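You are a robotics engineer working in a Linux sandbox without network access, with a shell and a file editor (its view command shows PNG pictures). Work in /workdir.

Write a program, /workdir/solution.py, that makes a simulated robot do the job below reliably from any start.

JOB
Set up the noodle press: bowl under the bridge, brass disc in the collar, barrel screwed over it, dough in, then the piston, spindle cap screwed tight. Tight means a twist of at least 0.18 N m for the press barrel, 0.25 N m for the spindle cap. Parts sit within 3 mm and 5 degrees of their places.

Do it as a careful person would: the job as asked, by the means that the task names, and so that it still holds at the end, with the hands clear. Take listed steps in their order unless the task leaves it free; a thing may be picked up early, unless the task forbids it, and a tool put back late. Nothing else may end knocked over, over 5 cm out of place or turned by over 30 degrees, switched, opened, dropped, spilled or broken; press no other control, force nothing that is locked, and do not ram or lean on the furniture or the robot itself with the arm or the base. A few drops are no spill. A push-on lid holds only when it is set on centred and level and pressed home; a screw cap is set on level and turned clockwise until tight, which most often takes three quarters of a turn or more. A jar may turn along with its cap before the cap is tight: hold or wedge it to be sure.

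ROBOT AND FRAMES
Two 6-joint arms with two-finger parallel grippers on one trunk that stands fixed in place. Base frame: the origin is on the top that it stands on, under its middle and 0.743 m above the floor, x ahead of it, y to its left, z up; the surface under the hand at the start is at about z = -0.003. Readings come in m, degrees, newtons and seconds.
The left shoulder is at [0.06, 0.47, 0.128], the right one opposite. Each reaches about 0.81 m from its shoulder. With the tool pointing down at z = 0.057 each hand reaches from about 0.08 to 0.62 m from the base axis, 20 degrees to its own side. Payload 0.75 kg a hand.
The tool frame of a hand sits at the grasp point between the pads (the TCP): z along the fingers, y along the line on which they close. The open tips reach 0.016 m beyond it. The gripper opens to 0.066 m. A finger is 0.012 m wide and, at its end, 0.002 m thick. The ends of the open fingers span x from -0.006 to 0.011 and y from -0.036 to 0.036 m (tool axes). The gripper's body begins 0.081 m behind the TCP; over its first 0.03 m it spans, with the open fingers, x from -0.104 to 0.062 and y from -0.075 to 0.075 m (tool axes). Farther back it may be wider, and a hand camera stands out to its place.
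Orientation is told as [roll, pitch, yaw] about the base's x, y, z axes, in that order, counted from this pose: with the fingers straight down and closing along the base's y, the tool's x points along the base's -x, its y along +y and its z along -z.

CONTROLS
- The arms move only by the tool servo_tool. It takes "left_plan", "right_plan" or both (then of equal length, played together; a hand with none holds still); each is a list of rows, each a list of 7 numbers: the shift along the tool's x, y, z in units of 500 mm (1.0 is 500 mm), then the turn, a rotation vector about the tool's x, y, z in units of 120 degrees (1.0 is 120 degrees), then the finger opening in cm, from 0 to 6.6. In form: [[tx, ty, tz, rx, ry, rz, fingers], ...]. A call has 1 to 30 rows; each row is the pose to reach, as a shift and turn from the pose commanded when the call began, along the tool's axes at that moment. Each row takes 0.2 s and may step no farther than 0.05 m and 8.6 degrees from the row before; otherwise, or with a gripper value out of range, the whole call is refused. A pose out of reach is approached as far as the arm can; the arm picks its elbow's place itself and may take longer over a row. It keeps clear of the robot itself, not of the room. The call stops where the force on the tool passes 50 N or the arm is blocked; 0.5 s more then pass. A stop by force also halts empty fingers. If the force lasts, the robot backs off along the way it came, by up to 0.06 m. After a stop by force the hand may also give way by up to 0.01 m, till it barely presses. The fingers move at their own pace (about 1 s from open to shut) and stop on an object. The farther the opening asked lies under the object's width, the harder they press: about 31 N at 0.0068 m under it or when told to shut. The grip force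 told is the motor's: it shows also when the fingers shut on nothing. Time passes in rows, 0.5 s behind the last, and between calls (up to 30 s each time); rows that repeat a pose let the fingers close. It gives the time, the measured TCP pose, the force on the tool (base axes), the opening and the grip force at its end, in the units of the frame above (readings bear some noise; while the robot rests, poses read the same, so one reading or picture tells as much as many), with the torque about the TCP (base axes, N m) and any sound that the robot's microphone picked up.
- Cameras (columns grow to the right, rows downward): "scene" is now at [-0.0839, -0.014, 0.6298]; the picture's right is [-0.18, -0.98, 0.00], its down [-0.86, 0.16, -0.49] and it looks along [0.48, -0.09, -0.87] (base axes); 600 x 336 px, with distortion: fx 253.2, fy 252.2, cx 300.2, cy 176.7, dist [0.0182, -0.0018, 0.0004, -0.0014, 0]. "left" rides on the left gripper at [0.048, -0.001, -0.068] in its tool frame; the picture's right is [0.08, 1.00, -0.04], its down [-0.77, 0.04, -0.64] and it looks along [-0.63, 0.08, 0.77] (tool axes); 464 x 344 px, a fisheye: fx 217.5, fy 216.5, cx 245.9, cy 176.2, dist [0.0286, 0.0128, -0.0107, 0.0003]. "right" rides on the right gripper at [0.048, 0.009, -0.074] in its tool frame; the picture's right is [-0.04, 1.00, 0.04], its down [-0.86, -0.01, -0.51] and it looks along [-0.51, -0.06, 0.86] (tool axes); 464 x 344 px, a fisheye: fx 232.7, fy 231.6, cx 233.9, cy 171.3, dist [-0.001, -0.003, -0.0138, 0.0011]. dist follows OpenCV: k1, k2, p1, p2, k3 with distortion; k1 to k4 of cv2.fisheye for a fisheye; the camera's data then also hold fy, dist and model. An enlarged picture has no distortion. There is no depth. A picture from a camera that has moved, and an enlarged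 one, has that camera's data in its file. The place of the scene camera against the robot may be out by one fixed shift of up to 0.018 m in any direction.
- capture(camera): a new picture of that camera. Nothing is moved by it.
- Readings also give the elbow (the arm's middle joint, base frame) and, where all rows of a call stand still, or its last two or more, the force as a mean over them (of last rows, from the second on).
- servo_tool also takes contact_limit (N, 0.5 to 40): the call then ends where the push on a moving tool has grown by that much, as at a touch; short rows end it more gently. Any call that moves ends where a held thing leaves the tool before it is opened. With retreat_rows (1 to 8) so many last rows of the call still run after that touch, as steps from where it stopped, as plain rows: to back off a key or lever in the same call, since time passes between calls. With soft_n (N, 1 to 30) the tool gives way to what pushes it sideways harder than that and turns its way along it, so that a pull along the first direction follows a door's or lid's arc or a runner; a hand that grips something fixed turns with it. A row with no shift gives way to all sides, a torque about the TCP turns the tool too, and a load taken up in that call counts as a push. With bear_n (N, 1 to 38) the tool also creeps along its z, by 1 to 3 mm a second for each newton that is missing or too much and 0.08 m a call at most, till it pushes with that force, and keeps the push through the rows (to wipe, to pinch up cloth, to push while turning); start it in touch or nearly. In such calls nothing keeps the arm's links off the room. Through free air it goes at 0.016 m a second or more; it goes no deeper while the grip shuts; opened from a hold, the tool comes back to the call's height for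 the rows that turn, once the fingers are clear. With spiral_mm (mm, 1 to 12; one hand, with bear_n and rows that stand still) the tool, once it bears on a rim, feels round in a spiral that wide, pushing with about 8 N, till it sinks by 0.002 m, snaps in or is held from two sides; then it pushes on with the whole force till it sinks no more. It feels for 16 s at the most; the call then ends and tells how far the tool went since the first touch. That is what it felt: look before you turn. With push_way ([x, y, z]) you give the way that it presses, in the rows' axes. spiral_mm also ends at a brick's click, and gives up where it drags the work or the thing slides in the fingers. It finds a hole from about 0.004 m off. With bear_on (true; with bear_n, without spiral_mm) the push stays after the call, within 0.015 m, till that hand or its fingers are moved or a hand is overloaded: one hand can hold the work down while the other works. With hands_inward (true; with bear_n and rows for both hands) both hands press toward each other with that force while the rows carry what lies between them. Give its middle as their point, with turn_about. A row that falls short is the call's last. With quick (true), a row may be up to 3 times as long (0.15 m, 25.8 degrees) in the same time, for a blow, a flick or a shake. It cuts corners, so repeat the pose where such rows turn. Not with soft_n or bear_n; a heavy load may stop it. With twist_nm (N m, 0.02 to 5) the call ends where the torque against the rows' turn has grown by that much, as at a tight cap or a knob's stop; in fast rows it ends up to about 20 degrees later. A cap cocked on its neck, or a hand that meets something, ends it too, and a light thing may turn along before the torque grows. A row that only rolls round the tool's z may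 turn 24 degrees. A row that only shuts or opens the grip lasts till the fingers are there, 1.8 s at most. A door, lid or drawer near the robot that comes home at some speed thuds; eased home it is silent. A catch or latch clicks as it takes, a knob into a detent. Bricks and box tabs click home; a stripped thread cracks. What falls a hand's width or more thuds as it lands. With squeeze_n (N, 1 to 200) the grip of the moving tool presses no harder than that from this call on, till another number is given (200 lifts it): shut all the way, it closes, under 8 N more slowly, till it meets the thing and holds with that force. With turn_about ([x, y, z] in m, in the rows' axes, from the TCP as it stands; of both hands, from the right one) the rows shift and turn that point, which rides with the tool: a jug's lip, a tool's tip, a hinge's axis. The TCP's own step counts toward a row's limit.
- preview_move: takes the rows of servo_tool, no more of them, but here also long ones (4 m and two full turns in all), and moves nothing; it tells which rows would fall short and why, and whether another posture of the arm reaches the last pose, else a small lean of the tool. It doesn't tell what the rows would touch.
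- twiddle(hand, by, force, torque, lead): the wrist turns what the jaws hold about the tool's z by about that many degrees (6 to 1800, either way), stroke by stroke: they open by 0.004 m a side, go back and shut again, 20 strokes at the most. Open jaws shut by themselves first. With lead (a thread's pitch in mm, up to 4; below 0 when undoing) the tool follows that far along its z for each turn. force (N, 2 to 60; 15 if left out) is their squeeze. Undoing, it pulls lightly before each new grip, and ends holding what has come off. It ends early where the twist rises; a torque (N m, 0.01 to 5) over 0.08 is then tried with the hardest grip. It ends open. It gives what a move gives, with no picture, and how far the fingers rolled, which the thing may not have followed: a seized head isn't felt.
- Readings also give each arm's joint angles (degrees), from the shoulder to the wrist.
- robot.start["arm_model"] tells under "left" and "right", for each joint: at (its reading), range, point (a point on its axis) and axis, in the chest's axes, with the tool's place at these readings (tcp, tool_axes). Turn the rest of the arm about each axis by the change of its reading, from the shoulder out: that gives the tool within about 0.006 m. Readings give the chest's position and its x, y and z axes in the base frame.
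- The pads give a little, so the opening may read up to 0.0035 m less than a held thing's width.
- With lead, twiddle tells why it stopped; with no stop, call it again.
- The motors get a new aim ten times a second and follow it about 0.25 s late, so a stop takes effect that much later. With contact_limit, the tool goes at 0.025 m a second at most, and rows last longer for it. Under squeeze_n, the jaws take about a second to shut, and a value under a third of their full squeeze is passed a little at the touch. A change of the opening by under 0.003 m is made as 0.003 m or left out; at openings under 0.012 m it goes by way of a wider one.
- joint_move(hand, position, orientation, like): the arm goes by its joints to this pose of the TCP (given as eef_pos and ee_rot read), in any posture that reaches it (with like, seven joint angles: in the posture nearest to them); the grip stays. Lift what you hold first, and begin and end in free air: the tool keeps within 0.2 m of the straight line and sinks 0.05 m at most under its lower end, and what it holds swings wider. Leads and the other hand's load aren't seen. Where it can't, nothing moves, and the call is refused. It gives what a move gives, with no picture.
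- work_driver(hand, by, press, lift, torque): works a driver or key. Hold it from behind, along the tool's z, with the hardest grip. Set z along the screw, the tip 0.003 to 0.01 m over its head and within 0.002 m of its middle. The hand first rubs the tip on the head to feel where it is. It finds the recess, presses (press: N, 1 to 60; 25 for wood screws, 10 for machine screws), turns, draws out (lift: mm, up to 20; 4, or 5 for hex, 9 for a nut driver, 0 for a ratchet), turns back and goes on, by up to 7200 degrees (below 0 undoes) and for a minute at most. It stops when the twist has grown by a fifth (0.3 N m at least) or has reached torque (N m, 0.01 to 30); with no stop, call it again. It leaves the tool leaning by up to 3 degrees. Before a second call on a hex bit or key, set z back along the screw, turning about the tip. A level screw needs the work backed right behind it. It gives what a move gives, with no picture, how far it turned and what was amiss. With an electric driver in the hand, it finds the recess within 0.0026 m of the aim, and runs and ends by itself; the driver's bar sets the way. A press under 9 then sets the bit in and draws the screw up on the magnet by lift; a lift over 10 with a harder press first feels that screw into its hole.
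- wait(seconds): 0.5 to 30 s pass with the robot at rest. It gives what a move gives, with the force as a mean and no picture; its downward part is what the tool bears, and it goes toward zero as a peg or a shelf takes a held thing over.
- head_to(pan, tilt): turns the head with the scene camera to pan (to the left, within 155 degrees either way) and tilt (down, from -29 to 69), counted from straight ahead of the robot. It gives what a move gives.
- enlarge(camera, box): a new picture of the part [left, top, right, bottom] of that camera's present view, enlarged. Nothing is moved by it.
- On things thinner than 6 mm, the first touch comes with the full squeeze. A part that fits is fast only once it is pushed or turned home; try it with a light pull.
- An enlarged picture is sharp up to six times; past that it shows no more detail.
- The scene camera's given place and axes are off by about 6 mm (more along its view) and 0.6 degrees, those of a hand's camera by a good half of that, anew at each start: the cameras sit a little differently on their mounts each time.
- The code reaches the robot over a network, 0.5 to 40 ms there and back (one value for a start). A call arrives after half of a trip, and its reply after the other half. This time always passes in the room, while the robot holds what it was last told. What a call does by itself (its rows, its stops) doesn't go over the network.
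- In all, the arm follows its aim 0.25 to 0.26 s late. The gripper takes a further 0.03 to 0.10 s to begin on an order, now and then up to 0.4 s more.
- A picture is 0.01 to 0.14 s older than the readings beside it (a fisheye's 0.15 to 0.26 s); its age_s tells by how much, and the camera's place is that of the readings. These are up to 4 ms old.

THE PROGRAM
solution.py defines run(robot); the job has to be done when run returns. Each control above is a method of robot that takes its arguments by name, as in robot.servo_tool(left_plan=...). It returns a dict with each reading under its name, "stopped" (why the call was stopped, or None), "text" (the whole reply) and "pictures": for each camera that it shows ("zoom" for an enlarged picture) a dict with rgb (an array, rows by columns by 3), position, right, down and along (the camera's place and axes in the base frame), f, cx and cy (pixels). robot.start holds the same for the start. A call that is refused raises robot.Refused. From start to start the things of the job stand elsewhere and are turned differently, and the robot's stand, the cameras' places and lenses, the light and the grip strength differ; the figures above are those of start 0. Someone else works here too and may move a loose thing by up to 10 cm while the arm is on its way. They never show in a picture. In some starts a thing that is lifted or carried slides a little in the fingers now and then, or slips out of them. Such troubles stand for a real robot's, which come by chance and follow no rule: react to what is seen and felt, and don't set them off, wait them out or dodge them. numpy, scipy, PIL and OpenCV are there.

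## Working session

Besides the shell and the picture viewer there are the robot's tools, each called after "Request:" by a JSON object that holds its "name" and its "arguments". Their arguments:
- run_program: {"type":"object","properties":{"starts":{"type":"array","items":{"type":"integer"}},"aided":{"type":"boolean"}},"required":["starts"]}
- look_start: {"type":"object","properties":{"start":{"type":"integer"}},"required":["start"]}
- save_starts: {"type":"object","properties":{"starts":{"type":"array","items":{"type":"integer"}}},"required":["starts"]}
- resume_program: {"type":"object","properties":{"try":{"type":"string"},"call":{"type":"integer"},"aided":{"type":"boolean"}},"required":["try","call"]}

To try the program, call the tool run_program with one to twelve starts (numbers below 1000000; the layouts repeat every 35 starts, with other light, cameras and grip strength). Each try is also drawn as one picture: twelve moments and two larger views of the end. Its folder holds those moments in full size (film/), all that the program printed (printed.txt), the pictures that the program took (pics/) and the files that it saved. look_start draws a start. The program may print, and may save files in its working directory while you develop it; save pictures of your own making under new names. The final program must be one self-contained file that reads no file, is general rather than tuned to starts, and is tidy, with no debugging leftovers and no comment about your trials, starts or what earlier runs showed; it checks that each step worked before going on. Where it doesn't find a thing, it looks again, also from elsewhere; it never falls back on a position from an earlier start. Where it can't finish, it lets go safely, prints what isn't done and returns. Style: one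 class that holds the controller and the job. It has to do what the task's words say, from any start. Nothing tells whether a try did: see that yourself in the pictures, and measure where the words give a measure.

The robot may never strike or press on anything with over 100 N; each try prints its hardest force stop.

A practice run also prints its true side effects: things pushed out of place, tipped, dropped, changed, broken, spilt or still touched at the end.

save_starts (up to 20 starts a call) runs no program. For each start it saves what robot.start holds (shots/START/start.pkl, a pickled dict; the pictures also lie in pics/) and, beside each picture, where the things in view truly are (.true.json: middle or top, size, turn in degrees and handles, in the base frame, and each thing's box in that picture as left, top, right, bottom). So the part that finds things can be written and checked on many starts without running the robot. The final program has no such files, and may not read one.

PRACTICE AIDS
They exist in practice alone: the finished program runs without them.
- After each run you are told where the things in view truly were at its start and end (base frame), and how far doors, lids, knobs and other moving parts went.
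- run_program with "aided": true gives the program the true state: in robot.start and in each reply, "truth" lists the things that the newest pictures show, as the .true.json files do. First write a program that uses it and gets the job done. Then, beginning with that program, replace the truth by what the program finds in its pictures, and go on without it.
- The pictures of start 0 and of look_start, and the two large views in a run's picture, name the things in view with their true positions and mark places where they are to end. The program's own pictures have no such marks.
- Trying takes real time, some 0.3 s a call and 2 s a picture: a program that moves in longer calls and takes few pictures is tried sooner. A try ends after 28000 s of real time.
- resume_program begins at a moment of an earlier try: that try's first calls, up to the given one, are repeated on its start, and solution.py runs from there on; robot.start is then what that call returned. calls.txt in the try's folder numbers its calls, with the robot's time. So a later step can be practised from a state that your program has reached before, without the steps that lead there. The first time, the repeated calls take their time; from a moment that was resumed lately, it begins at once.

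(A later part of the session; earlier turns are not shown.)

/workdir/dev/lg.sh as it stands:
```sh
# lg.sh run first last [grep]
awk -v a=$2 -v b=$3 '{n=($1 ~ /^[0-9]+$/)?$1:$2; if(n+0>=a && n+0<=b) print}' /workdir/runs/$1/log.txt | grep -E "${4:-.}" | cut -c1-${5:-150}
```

```bash
cd /workdir && sh dev/lg.sh 027_start35 470 512 . 170; echo; sh dev/lg.sh 027_start9 488 516 . 170
```

```text
 470 move left n25 t648.8 [36. 29. 40.] miss [-0.5 -1.1 2.9 -0.4 0.2 -0.] F [-4. 11. -6.] w 66.0
 471 look left barrel sc 0.81 sh 0.88 odd 1 [0.9 0.8 0.5 -0.2 0.3 0.1] err [-2.8 -2.2 0.3] tilt 0.1/0
 471 look left piston sc 0.79 sh 0.91 odd 1 [0.2 -1. -0.4 0.2 -0.2 -0.3] err [-2.4 -1.9 0.7] tilt 0.1/0
= 471 seated piston True [-0.3 0.8 0.2] 0.2
 472 move left n21 t654.5 [117. 477. -5.] miss [-2.8 1.6 -0.9 -1.2 0.1 -0.1] F [6. -1. 3.] w 66.0
 473 move right n15 t658.2 [75. -287. 48.] miss [-1.8 -1.2 -2.2 0.9 0.3 -0.4] F [0. 0. -5.] w 66.0
== 473 t658.2 real1130 cpu105 top6.8 size0.963 checkpoint cap
 474 look scene stand sc 0.83 sh 0.31 odd 0 [0.1 0.2 0.7 -0.1 -0.2 0.1] err [-2.6 -1.8 0.] tilt 0.1/0
 475 look scene cap sc 0.68 sh 1.00 odd 0 [0.2 0. -0.3 0. 0.3 -0.] err [-1. -1.5 1.9] tilt 100.9/101
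 476 look scene steel disc sc 0.56 sh 1.00 odd 0 [0. -0.2 1.2 -0. 0.1 -0.1] 
 478 move left n34 t668.2 [-96. -159. -194.] miss [5.2 1.5 -1.7 0.6 -0.6 0.4] F [-0. -2. 3.] w 66.0
 479 look left cap sc 0.68 sh 1.00 odd 4 [1. 1.5 -0.2 0.9 -1.7 -0.4] err [-1.5 -1.9 1.3] tilt 101.6/101
 480 move left n1 t670.1 [8. 3. -16.] miss [-1.4 0.1 -1.3 0.2 0.1 -0.3] F [-0. -1. 3.] w 22.8
 481 look left cap sc 0.60 sh 0.78 odd 1 [-0.1 0.7 -0.7 0.6 -1.1 -0.1] err [-1.9 -1.7 1.3] tilt 102.0/101
 482 move left n7 t672.6 [7. 3. -6.] miss [0.4 -0.9 0.7 -0.2 0. 0.1] F [-1. -1. 3.] w 22.8
 482 settled in 1 [0.4 -1. 0.7 -0.2 0.1 0.1]
 483 move left n6 t674.5 [14. 7. -16.] miss [-0.1 1.4 0.3 -0.1 -0.1 0.] F [-0. -1. 3.] w 22.8
 484 grip left 0.0 -> 7.8 33.6
 485 move left n5 t677.8 [0. 0. 40.] miss [-0.3 -1.9 0.6 -0.3 0.3 -0.] F [0. -0. -6.] w 7.8
 486 look left cap sc 0.54 sh 0.60 odd 1 [-1.6 -0.5 0.9 -0.3 -0.3 0.] err [-1.9 -1.2 0.8] tilt 101.4/100
 487 move left n25 t684.4 [-84. -381. 181.] miss [-0.4 -0.3 -10.9 1.4 0.1 -0.3] F [-2. 6. -1.] w 7.8
 488 look left cap sc 0.54 sh 0.52 odd 0 [-0.1 -0. -0. 0. -0. 0.] err [-2.3 -2.2 -0.4] tilt 1.5/1
 489 move right n16 t689.3 [-47. 352. -41.] miss [-2. 0.3 -5.6 -1.3 -0.1 0.2] F [-8. -6. -2.] w 66.0
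 490 look right barrel sc 0.68 sh 0.95 odd 8 [-0.7 0.2 0.4 -0. -1.6 -1.2] err [-3.9 -1.9 0.3] tilt 0.7/0
 490 look right cap BAD 0.45 sh 0.92 odd 3 [0.6 -0.5 -1.1 -0.8 -1. 1.3] err [-2.3 -2.3 -0.5] tilt 1.6/1
 491 move right n21 t695.5 [-115. -80. 29.] miss [-1. -1.4 3.8 1.1 -0.8 0.2] F [2. 4. 4.] w 66.0
 492 look right barrel sc 0.68 sh 0.54 odd 2 [-0. -0.6 0.6 0.4 1.4 0.9] err [-3.5 -1.6 0.3] tilt 0.5/0
 492 look right cap sc 0.50 sh 0.93 odd 15 [2. 0.3 -2.6 2.5 1.5 0.8] err [-3.5 -2. 0.3] tilt 0.9/1
 493 move left n2 t697.7 [0. 2. -9.] miss [1.4 0.1 -0.1 0.1 0. 0.1] F [5. -8. -1.] w 7.8
 494 look left barrel BAD 0.27 sh 0.44 odd 111 [-12.6 40.9 1.9 -5.6 -1.5 4.7] err [-3.3 -1.5 1.1] tilt 0.4/0
 494 look left cap sc 0.55 sh 0.48 odd 2 [-0.1 0.3 -0.6 0.9 0. -0.2] err [-3.4 -1.2 0.9] tilt 0.7/1
 495 look right barrel sc 0.63 sh 0.42 odd 3 [0.2 -0.9 0.2 0.8 0.8 0.3] err [-3.3 -1.2 1.1] tilt 0.4/0
 495 look right cap sc 0.50 sh 0.93 odd 9 [-0. 0.7 -1.9 1.6 -1.3 -0.4] err [-3.4 -1.3 1.6] tilt 0.3/1
 496 move left n7 t701.9 [-2. 1. -5.] miss [-1.6 0.2 0.6 -0.3 -0.3 0.1] F [-1. 2. -1.] w 7.8
 497 move left n7 t704.2 [2. -0. -1.] miss [0.2 0.2 -0.3 0.1 0.1 -0.2] F [-1. 2. 1.] w 7.8
 497 settled in 2 [0.1 0.3 -0.3 0.1 0.1 -0.2]
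 498 move left n5 t705.9 [-0. -0. -12.] miss [-0.1 -0.7 1.8 -0. 0. -0.] F [1. 0. 3.] w 7.8
 499 look right barrel BAD 0.48 sh 0.50 odd 25 [0.8 18.5 -12.5 -0.5 -0.2 -0.1] err [-3.4 -1.1 1.6] tilt 0.4/0
 499 look right cap sc 0.51 sh 0.93 odd 3 [0.4 0.5 -1.1 0.9 2.4 0.6] err [-3.3 -1.5 1.1] tilt 0.8/0
 500 move left n2 t708.3 [0. 0. -3.] miss [0. -0.9 3. -0.3 0.2 0.2] F [0. 1. 4.] w 7.8
 501 look right barrel sc 0.60 sh 0.24 odd 6 [-0.7 -10.1 -1.8 -0.1 0.2 -0.2] err [-3.2 -0.6 -8.2] tilt 0.5/0
 501 look right cap sc 0.50 sh 0.93 odd 1 [-0. 0.3 0.1 -0.3 -1.6 -0.3] err [-4. -2.4 1.1] tilt 0.9/0
= 501 seated cap False [-1.9 2. 14.2] 0.8
 502 move left n3 t710.8 [0. 1. 6.] miss [-0.3 -0.6 -5.9 0.3 0. 0.2] F [1. -3. -8.] w 7.8
 503 look right barrel sc 0.58 sh 0.25 odd 0 [0.1 -0.6 0.6 0.3 0.1 -0.] err [-3.2 -0. -8.3] tilt 0.6/0
 503 look right cap sc 0.51 sh 0.93 odd 2 [0. 0.2 -0.3 0.7 2.6 0.7] err [-4.2 -1.9 1.2] tilt 0.7/0
= 503 seated cap False [-1.8 2.1 14.4] 0.5
 504 move left n5 t713.6 [0. 0. 14.] miss [-0.8 0.2 4.1 -0. -0. 0.1] F [-0. -1. -5.] w 7.8
 505 look right barrel sc 0.53 sh 0.51 odd 17 [1.2 1.7 0.6 0.9 0.4 1.1] err [-2.1 1. -7.5] tilt 0.9/0
 505 look right cap sc 0.49 sh 0.93 odd 2 [0.1 -0.3 -0.7 0.4 -1.6 -0.5] err [-3.9 -2. 0.7] tilt 1.5/1
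= 505 seated cap False [-1.9 4.2 31.] 0.7
 506 move left n2 t716.0 [2. 4. -11.] miss [-0.1 -0.5 -0.1 0.1 -0.1 -0.3] F [4. -9. -1.] w 7.8
 507 look left barrel BAD 0.00 sh 0.00 odd 0 [0. 0. 0. 0. 0. 0.] err [-2.1 1.1 -7.5] tilt 0.9/0
 507 look left cap sc 0.53 sh 0.49 odd 4 [0.8 -0.2 0.2 1. -0.1 0.7] err [-3.8 -2.4 1.3] tilt 0.5/1
 508 look right barrel sc 0.52 sh 0.35 odd 13 [0.6 1.6 -0.7 1. -0.7 0.2] err [-2.1 1.1 -7.] tilt 1.1/0
 508 look right cap sc 0.52 sh 0.93 odd 5 [0.3 0.4 -0.6 1.1 -1. -0.1] err [-3.9 -2.3 1.7] tilt 0.8/1
 509 move left n7 t720.4 [0. 1. -5.] miss [0.6 0. 3.3 -0.6 0. -0.1] F [1. 1. 1.] w 7.8
 510 move left n7 t722.5 [-1. -0. -3.] miss [1. 0.1 3.3 -0.2 0.1 0.2] F [-0. 3. 4.] w 7.8
 511 move left n7 t724.7 [-1. -0. -2.] miss [0.2 -0.5 1.7 -0.4 0.2 0.4] F [2. 2. 7.] w 7.8
 512 move left n7 t726.8 [-0. 0. -2.] miss [-0.2 -1.1 2. -0.1 -0.3 -0.1] F [1. 1. 8.] w 7.8

 488 look scene cap sc 0.63 sh 1.00 odd 0 [-0.5 -0.1 0.7 -0.3 0.2 -0.1] err [1.7 -0.3 3.2] tilt 97.9/97
 489 look scene steel disc sc 0.60 sh 1.00 odd 0 [0.1 0.1 -0.2 -0. 0.1 -0.] err [18. 3.8 -17.8] tilt 1.4/0
 490 move left n12 t710.2 [-21. -103. -186.] miss [1.6 -1.6 -0.9 0.3 0.1 0.2] F [1. -1. 3.] w 65.9
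 491 look left cap sc 0.66 sh 1.00 odd 6 [3. 2. 1.2 1.2 0.1 0.2] err [3.1 0.1 0.9] tilt 99.0/97
 492 move left n2 t711.7 [-7. 12. -20.] miss [-1. 0.1 -0.4 0. 0.2 -0.] F [2. -2. 3.] w 23.5
 493 look left cap sc 0.60 sh 0.83 odd 0 [-0.2 0.3 -0. 0.4 -0.8 0.] err [3. -0.2 0.6] tilt 99.2/97
 494 move left n7 t714.2 [-3. 4. -8.] miss [1.2 0.3 -1.1 -0.2 0.1 -0.5] F [0. -2. 4.] w 23.5
 495 move left n7 t716.4 [-1. -0. 1.] miss [-0.2 -0.1 0.3 -0. -0.2 0.1] F [2. -2. 3.] w 23.5
 495 settled in 2 [-0.2 -0.1 0.3 -0. -0.2 0.1]
 496 move left n6 t718.3 [-9. 11. -17.] miss [-0.2 0.2 0.3 -0. -0.2 0.2] F [2. -2. 2.] w 23.5
 497 grip left 0.0 -> 8.6 33.0
 498 move left n5 t721.6 [-0. -0. 40.] miss [-0.7 0.8 -1.1 0.4 0.1 0.5] F [-2. 1. -8.] w 8.6
 499 look left cap sc 0.60 sh 0.60 odd 0 [0. -0. 0.3 0.1 0.4 -0.2] err [3.5 -0.2 0.1] tilt 99.8/98
 500 move left n24 t727.8 [-160. -317. 182.] miss [-1.4 2.2 -5. 1. -0.5 -0.3] F [1. -0. 0.] w 8.6
 501 look left cap sc 0.58 sh 0.54 odd 0 [0. 0.2 0. -0.6 -0.1 0.1] err [4.4 2. -0.3] tilt 6.2/6
 502 move right n17 t732.7 [-104. 454. -39.] miss [1.9 1. -10.9 -1.6 -0.1 -0.] F [-6. -7. -0.] w 65.9
 503 look right barrel sc 0.75 sh 1.00 odd 3 [-0.1 0.5 0.1 -0.1 -1.1 -0.1] err [3.1 2.6 0.9] tilt 6.0/6
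 503 look right cap sc 0.58 sh 0.92 odd 4 [0.1 -0.5 -1.7 1.4 -1. 0.2] err [4.3 1.7 1.5] tilt 5.8/6
 504 move left n2 t734.5 [3. -0. -15.] miss [0.7 -0.3 0.6 -0.2 -0.1 0.3] F [1. 0. 1.] w 8.6
 505 look left barrel sc 0.93 sh 0.19 odd 2 [-0. -0.2 1. 0.2 -0.9 -0.5] err [3.5 2.5 1.1] tilt 5.9/6
 505 look left cap sc 0.53 sh 0.54 odd 2 [0.1 -0.1 -0.4 1. 0.1 -0.1] err [3.8 2.1 0.1] tilt 6.3/6
 506 look right barrel sc 0.81 sh 0.79 odd 3 [-0.5 -0.5 -0.1 -0.8 -0.4 -0.] err [3.3 2.4 1.2] tilt 6.0/6
 506 look right cap sc 0.59 sh 0.92 odd 6 [-0. 0.1 -1.8 1.4 -0.9 -0.5] err [3.5 1.9 0.5] tilt 6.3/6
 507 move left n8 t738.6 [1. -0. -5.] miss [0.4 -0.1 -0.9 -0.1 0.1 -0.1] F [2. -0. 2.] w 8.6
 507 settled in 1 [0.5 -0.1 -1.1 -0. 0.1 -0.1]
 508 move left n5 t740.4 [1. 0. -11.] miss [-0.1 -0. 1.7 -0. 0.2 -0.1] F [0. 1. 4.] w 8.6
 509 look right barrel sc 0.83 sh 0.57 odd 0 [-0.2 -0.3 0.2 -0.6 -0.2 0.] err [4.2 2.3 1.3] tilt 6.1/6
 509 look right cap sc 0.54 sh 0.92 odd 6 [-0.3 0.7 -1.5 2. -0.7 -1.5] err [4. 1.7 1.4] tilt 6.6/6
= 509 seated cap True [1.2 0. 4.5] 0.7
 510 grip left 17.1 -> 16.5 0.0
 511 move left n5 t744.9 [20. 32. 25.] miss [-0.8 0.9 4.5 -0.4 0.3 -0.2] F [-1. -1. -4.] w 16.5
 512 look right barrel sc 0.90 sh 0.53 odd 1 [0.1 -0.3 0.7 -0.4 0.5 0.4] err [4.2 2.4 1.4] tilt 6.0/6
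 513 look right cap sc 0.52 sh 1.00 odd 1 [-0.1 0.3 -0.3 -1.9 -0.3 0.3] err [4.1 1.6 1.4] tilt 6.8/6
 514 look left barrel sc 0.60 sh 0.17 odd 5 [0.5 -11.6 -2.2 2. -0.1 -1.] err [5.3 1.8 -8.9] tilt 5.2/6
 515 look left cap sc 0.63 sh 0.80 odd 8 [-0.8 0.4 -1.3 1.2 0.3 -1.1] err [4.4 1.3 1.9] tilt 6.3/6
= 515 seated cap False [-0.7 0.6 15.1] 1.0
== 515 t744.9 SETBACK the cap does not sit right insert expect
 516 move right n17 t751.1 [103. -454. 51.] miss [-0.9 -0.3 -1.6 1.3 0. -0.2] F [6. 0. 2.] w 65.9
```

```bash
cd /workdir && sh dev/lg.sh 027_start15 380 430 "TEXT|wind|stroke|grip|screwing|SETB|settled" 230; echo;  sh dev/lg.sh 027_start15 560 720 "look|TEXT|wind|stroke|grip|screwing|SETB|settled|seated" 170
```

```text
 381 settled in 1 [-0.3 0.2 0.2 -0. 0.1 -0.1]
 383 grip right 0.0 -> 49.7 32.7
= 401 wind n18 med16 max64 6 9 14 15 12 21 20 20 20 16 21 21 38 64 | F [11. 5. 5.] brace [-0. 0. -0.]
TEXT 402 ["right hand out of reach, approached as far as the arm can: row 1 (row 1: the arm can't take that pose from this posture; short by 0.0 m and 4.0 degrees)"]
== 402 t576.1 SETBACK a pose is out of reach screw stroke grip send
 403 grip left 19.5 -> 19.5 0.0
 405 grip right 75.7 -> 65.7 0.2
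= 413 screwing barrel right 56 0 (60, np.False_)
 418 settled in 1 [0.3 1.2 0. 0.2 0.1 -0.1]
 420 grip left 0.0 -> 9.6 33.2
 425 settled in 2 [0.3 -0.4 -0.6 0. 0.5 -0.1]
 427 grip right 0.0 -> 50.1 32.4
= 429 wind n2 med49 max97 1 97 | F [-2. -2. 5.] brace [-0. 0. -0.]
 430 grip right 66.0 -> 66.0 0.0

 560 look right cap sc 0.63 sh 0.62 odd 5 [0.3 -0.4 -1.1 1.6 9.5 -2.] err [-1.7 5.7 0.9] tilt 2.6/0
 562 look right cap sc 0.59 sh 0.53 odd 1 [-0.1 -0.1 -0. 0. -0. -0.8] err [0.4 6. 1.1] tilt 1.0/2
 564 look left barrel sc 0.70 sh 0.60 odd 3 [0.6 1.6 2.1 0.1 0.3 0.3] err [1.1 4.1 1.] tilt 0.3/0
 564 look left cap sc 0.46 sh 0.91 odd 13 [1.7 -0.3 -0.7 1.8 -2.6 1.6] err [1.2 5. 1.6] tilt 1.4/2
 566 look right barrel sc 0.79 sh 0.38 odd 2 [-0.5 0.6 -0.3 0.3 -0.4 -0.4] err [0.7 4.3 1.5] tilt 0.2/0
 566 look right cap sc 0.58 sh 0.54 odd 2 [-0. 0.1 -0.9 1.2 -0.1 -0.4] err [1. 5.2 1.5] tilt 1.0/1
 567 look left barrel sc 0.64 sh 0.47 odd 22 [-1. -2.2 -1.8 0.7 -0. -0.1] err [0.7 4.5 1.3] tilt 0.2/0
 567 look left cap sc 0.47 sh 0.93 odd 6 [-0.1 -0.6 -1.5 1.2 -0.7 -0.] err [1. 5.2 1.3] tilt 1.0/1
 569 settled in 2 [0.7 -0.1 -0.2 0.2 -0. 0.1]
 571 look left barrel sc 0.86 sh 0.15 odd 0 [-0.3 -0. -0. -0.2 0.1 -0.] err [0.5 5.4 1.5] tilt 0.2/0
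 571 look left cap BAD 0.43 sh 0.93 odd 1 [0.2 0.2 -1.3 0.6 1.6 0.3] err [0.4 5.4 0.8] tilt 0.2/0
 573 look left barrel sc 0.86 sh 0.15 odd 1 [0.2 0. -0.2 -0.1 0.1 -0.4] err [-0.1 4.5 1.5] tilt 0.5/0
 573 look left cap BAD 0.44 sh 0.93 odd 1 [-0.3 0.1 -1.2 0.4 0.2 -0.3] err [0.5 4.5 0.7] tilt 0.5/0
 575 look left barrel sc 0.85 sh 0.15 odd 0 [-0.3 -0. -0.1 -0. -0. -0.] err [-0.3 5.5 1.5] tilt 0.4/0
 575 look left cap BAD 0.43 sh 0.93 odd 4 [0.8 0.3 -1.8 1.4 -5. 0.] err [0.3 5.3 0.4] tilt 0.6/1
 577 look left barrel sc 0.70 sh 0.39 odd 1 [0.1 -0.7 -0.5 0.5 -0.4 0.] err [-0.4 5.7 1.4] tilt 0.4/0
 577 look left cap sc 0.47 sh 0.92 odd 2 [0.9 0.3 -1.6 0.9 -2.3 0.5] err [0.5 5.6 0.5] tilt 0.9/1
= 577 seated cap False [1.4 -1.5 16.3] 1.2
 579 look right barrel sc 0.66 sh 0.45 odd 2 [-0.2 0.3 0.5 -1.1 0.4 -0.1] err [-0.4 5.4 1.3] tilt 0.3/0
 579 look right cap sc 0.60 sh 0.54 odd 6 [-0.9 0.4 -2.1 1.4 -0.4 -1.2] err [-0.2 5.2 1.3] tilt 1.1/0
 580 look left barrel sc 0.70 sh 0.49 odd 2 [-0. -0.6 -0.4 0.8 -1.5 -0.4] err [-0.4 5.3 1.4] tilt 0.6/0
 580 look left cap sc 0.47 sh 0.92 odd 2 [-0.1 -0.2 -0.5 0.6 1.9 0.2] err [-0.1 5.9 1.2] tilt 0.8/0
 586 settled in 6 [-0.2 -0.2 1. 0.2 -0.4 0.1]
 588 look left barrel sc 0.72 sh 0.15 odd 3 [0.9 0.1 -0. -0.1 -0.3 -0.6] err [-0.6 4.4 1.4] tilt 0.9/0
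 588 look left cap sc 0.45 sh 0.92 odd 2 [-0.4 0.3 -0.9 0. -2.6 -1.1] err [0.5 5. 1.3] tilt 1.1/0
= 588 seated cap True [0.5 -1.4 4.] 0.2
 589 grip right 17.2 -> 17.5 0.1
 591 look left barrel sc 0.78 sh 0.19 odd 0 [-0.1 0.4 0.2 -0.5 0.5 0.3] err [0.1 4.3 1.5] tilt 0.8/0
 592 look left cap BAD 0.43 sh 1.00 odd 1 [-0.5 0.1 -0.5 -0. -2.7 -0.1] err [1.5 5. 1.2] tilt 1.1/0
 593 look right barrel sc 0.88 sh 0.32 odd 1 [0. 0.7 0.2 -0.2 -0.1 -0.5] err [-0. 4.6 1.5] tilt 0.5/0
 594 look right cap sc 0.54 sh 0.78 odd 2 [-0.4 -0.5 -2.1 2. -0.5 -1.1] err [0.7 5.3 0.9] tilt 1.8/0
= 594 seated cap True [0.3 0.8 3.6] 1.7
 597 look scene stand sc 0.78 sh 0.40 odd 1 [1.2 -0.8 4.1 0.1 0.2 -0.] err [0.3 4.7 0.9] tilt 0.2/0
 598 look scene steel disc sc 0.53 sh 1.00 odd 0 [-0.1 -0.1 0.5 0. -0. 0.] err [-2.2 5.1 1.7] tilt 0.4/0
= 598 screwing cap right 56 10 (45, np.False_)
 600 look left bridge sc 0.70 sh 0.27 odd 0 [-0.1 -0.2 0.3 -0.1 0.5 0.1] err [-0.2 4.3 1.6] tilt 0.5/0
 602 look left bridge sc 0.72 sh 0.24 odd 2 [0.1 0.4 1.4 -1. -0.3 0.3] err [-0.1 4.2 1.3] tilt 0.3/0
 604 settled in 2 [0.5 0.6 0.5 0. -0.1 0.1]
 606 grip left 0.0 -> 9.5 32.8
 609 look right cap sc 0.50 sh 1.00 odd 5 [-0.5 -1.6 -1.1 0.7 -3.1 2.2] err [-1.1 3.2 0.4] tilt 0.4/0
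 611 settled in 2 [0.6 0.6 -0.4 0.4 0.1 0.1]
= 687 wind n75 med12 max22 0 0 5 0 0 -4 -1 0 -6 -4 -3 -3 -6 -6 | F [1. -1. 35.] brace [2. -0. -0.]
 688 grip right 44.0 -> 43.0 0.0
 690 look right bridge sc 0.93 sh 0.36 odd 2 [-0.1 -0.4 -0.9 -1.2 -0.3 -1.2] err [-0.9 3.2 1.4] tilt 0.5/0
 690 look right cap sc 0.50 sh 1.00 odd 3 [-0.6 -1.3 -1.4 1. 2.4 -6.9] err [-0.6 3.4 1.4] tilt 0.1/0
= 690 stroke 255.0 False [-0.1 0. 2.2]
 693 look right cap BAD 0.43 sh 1.00 odd 3 [0.8 -0.3 -1.5 1. -0.2 0.7] err [-0.6 3.4 1.4] tilt 0.1/0
== 693 t1039.5 SETBACK the cap is not where it was screw stroke sight
 694 grip left 19.5 -> 19.5 0.1
 698 look scene stand sc 0.78 sh 0.40 odd 1 [1.7 -1. 4.1 -0.2 0.4 -0.4] err [0.2 4.4 0.5] tilt 0.2/0
 699 look scene steel disc sc 0.52 sh 1.00 odd 1 [0.2 -0.6 0.5 0.1 0.1 -0.] err [-1.8 4.9 1.9] tilt 0.4/0
= 699 screwing cap right 56 10 (45, np.False_)
 701 look left bridge sc 0.75 sh 0.27 odd 1 [-0.1 -0.1 -0.4 -0.7 -0.1 0.8] err [-0.9 3.4 1.3] tilt 0.6/0
 703 look left bridge sc 0.74 sh 0.21 odd 0 [0.3 0.5 0.5 -0.3 0.3 0.2] err [-0.8 3.2 1.3] tilt 0.6/0
 706 settled in 3 [-0.7 -0.5 -0.6 0.2 0. -0.1]
 708 grip left 0.0 -> 9.6 32.6
 710 look right cap sc 0.51 sh 0.92 odd 8 [0.5 -1.1 7.2 -5.5 19.6 -28.5] err [-1.6 4.6 -3.8] tilt 2.0/0
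 712 settled in 2 [-0.4 -1.6 0.4 -0.1 0.3 -0.1]
```

```bash
cd /workdir && cat dev/ov.py && python3 dev/ov.py 027_start15 592,594,609,693, 0 2 1.0
```

```text
# ov.py run first last [cols scale]: overlays of the fits
import sys,pickle,glob,cv2,numpy as np
sys.path.insert(0,'/workdir/dev'); from mont import mont
run=sorted(glob.glob('/workdir/runs/'+sys.argv[1]+'*'))[0]; F=pickle.load(open(run+'/fits.pkl','rb'))
ns=sorted({f['n'] for f in F}); ns=[n for n in ns if int(sys.argv[2])<=n<=int(sys.argv[3])] if ',' not in sys.argv[2] else [int(x) for x in sys.argv[2].split(',') if x]
cols=int(sys.argv[4]) if len(sys.argv)>4 else 4; k=float(sys.argv[5]) if len(sys.argv)>5 else .85
ims=[];lab=[]; ZF=sorted(glob.glob(run+'/pics/*_zoom.png'),key=lambda f:int(f.split('/')[-1].split('_')[0]))
for n in ns:
    im=cv2.resize(cv2.imread(ZF[[f['z'] for f in F if f['n']==n][0]]),None,fx=k,fy=k,interpolation=cv2.INTER_AREA if k<1 else cv2.INTER_CUBIC); l=str(n)
    for f in F:
        if f['n']==n:
            for u in f['px']: cv2.circle(im,tuple((((u+.5)*k-.5)*16).astype(int)),10,(0,255,0) if f['fit'].get('good') else (255,0,255),-1,cv2.LINE_AA,4)
            l+=f" {f['name']} {f['fit']['score']:.2f}"; c=f['camera']
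    ims.append(im); lab.append(l+' '+c)
mont(ims,'/workdir/view/a.png',cols,1,lab)
```

View /workdir/view/a.png

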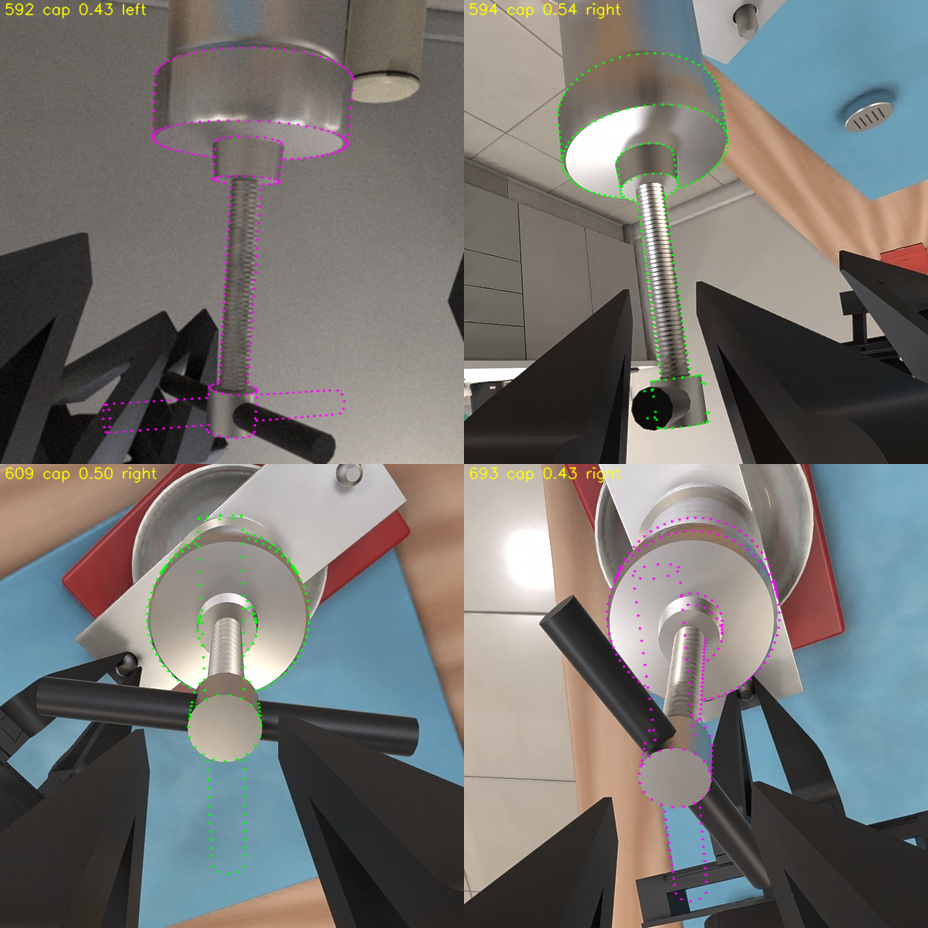

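```bash
cd /workdir && grep -n -E "^ *(399|400|401|402|403) " runs/027_start15/calls.txt | cut -c1-260; sh dev/lg.sh 027_start15 376 408 "move|screwing" 200; python3 - <<'E'
import pickle,numpy as np
np.set_printoptions(suppress=True,precision=1)
M=pickle.load(open('/workdir/runs/027_start15/moves.pkl','rb'))
for m in M:
    if 380<=m['call']<=408: print(m['call'],m['h'],m['q0'],m['q'],m['c'])
E
grep -h "TEXT" runs/02[67]*/log.txt | cut -c1-200 | sed 's/TEXT [0-9]*//' | sort | uniq -c | sort -rn | head -20
```

```text
399:399 572.9 s servo_tool
400:400 573.8 s servo_tool
401:401 574.8 s servo_tool
402:402 576.1 s servo_tool
403:403 577.9 s servo_tool
 376 move right n4 t537.9 [0. 0. 36.] miss [-1. -0.9 -3. -0. 0.3 -0.2] F [-8. -6. -4.] w 66.0
 379 move right n57 t551.7 [2. 1. 10.] miss [1.7 -0.4 0.4 0. -0.3 0.1] F [3. 2. 3.] w 66.0
 381 move right n7 t554.2 [-2. 1. -10.] miss [-0.3 0.2 0.2 0. 0. -0.1] F [10. 7. 3.] w 66.0
 382 move right n6 t556.2 [-0. -1. -28.] miss [0.5 0.4 1.2 0. 0.1 -0.1] F [9. 6. 3.] w 66.0
 404 move left n3 t579.5 [-1. 26. 15.] miss [-2.4 0.9 -4.1 -0.2 0.5 -0.1] F [6. -6. -2.] w 19.5
 406 move right n4 t582.2 [0. 0. 30.] miss [-2.7 -1.5 -2. -0.3 0.6 0.] F [-6. -4. -5.] w 65.7
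 407 move left n25 t588.0 [-86. 546. 140.] miss [-0.9 0.5 2.6 -1.4 -0.9 0.] F [6. 0. 2.] w 65.7
 408 move right n25 t593.8 [-110. -238. 57.] miss [-1.9 -1.6 3.8 1.3 -0.7 -0.1] F [6. 1. 3.] w 65.7
381 right [  34.1   24.3   59.5   -1.3   97.7 -165. ] [  34.3   23.6   62.6   -1.2   95.3 -164.6] [  34.2   22.9   62.9   -1.    95.1 -164.5]
382 right [  34.3   23.6   62.6   -1.2   95.3 -164.6] [  34.3   23.4   67.9   -1.2   90.1 -164.6] [  34.2   22.7   68.3   -1.    89.9 -164.7]
404 left [ 50.   49.4  54.5  59.9  38.5 -73.4] [ 48.3  43.3  63.9  64.6  38.6 -79.4] [ 48.2  42.6  64.3  64.8  38.8 -79.5]
406 right [  34.3   22.5   69.5   -1.3   88.4 -116.4] [  34.3   22.5   64.1   -1.3   94.5 -116.5] [  34.3   23.2   63.8   -1.3   94.7 -116.4]
407 left [ 48.4  43.3  64.   64.7  38.6 -79.5] [  3.7 -15.9 100.5   3.1  95.2  -1.2] [  3.5 -16.6 100.9   3.   95.4  -1.1]
408 right [  34.3   22.5   64.1   -1.3   94.5 -116.5] [  3.9 -16.  100.6   0.1  94.8  -3.2] [  3.8 -16.7 101.   -0.   95.   -3.1]
    405  ['stops so far: 1, the hardest at 50 N']
      3  ['stops so far: 9, the hardest at 56 N']
      3  ['stops so far: 8, the hardest at 56 N']
      3  ['stops so far: 7, the hardest at 54 N']
      3  ['stops so far: 6, the hardest at 50 N']
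      3  ['stops so far: 16, the hardest at 61 N']
      3  ['stops so far: 15, the hardest at 61 N']
      3  ['stops so far: 14, the hardest at 61 N']
      3  ['stops so far: 13, the hardest at 61 N']
      3  ['stops so far: 11, the hardest at 61 N']
      3  ['stops so far: 10, the hardest at 61 N']
      3  ['stops so far: 1']
      2  ['stops so far: 5, the hardest at 50 N']
      2  ['stops so far: 4, the hardest at 50 N']
      2  ['stops so far: 3, the hardest at 50 N']
      2  ['stops so far: 2, the hardest at 50 N']
      2  ['stops so far: 12, the hardest at 61 N']
      1  ['stops so far: 9, the hardest at 56 N', 'stopped in row 3 (left hand): the force on the tool passed its limit at 50 N (the readings are from after the stop); the commanded pose is now the me
      1  ['stops so far: 8, the hardest at 56 N', 'stopped in row 4 (left hand): the force on the tool passed its limit at 56 N (the readings are from after the stop); the commanded pose is now the me
      1  ['stops so far: 7, the hardest at 54 N', 'stopped in row 7 (left hand): the force on the tool passed its limit at 54 N (the readings are from after the stop); the commanded pose is now the me
```

```bash
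cd /workdir && ls -t dev | head -30; grep -l "snap'\]" dev/*.py; head -40 dev/re.py 2>/dev/null
```

```text
sm.sh
tail.py
selfc.py
plan0.py
ed.py
tint.py
rep.py
e20.py
mv.py
cal2.py
fing.pkl
fing.py
cal.py
lg.sh
ov.py
full.py
sv2.py
sv1.py
sv0.py
e4.py
e3.py
e2.py
e1.py
mk.py
mv2.py
plot.py
geo4.py
res3.pkl
geo3.py
shapes1.py
dev/cal.py
dev/cal2.py
dev/rep.py
dev/tint.py
```

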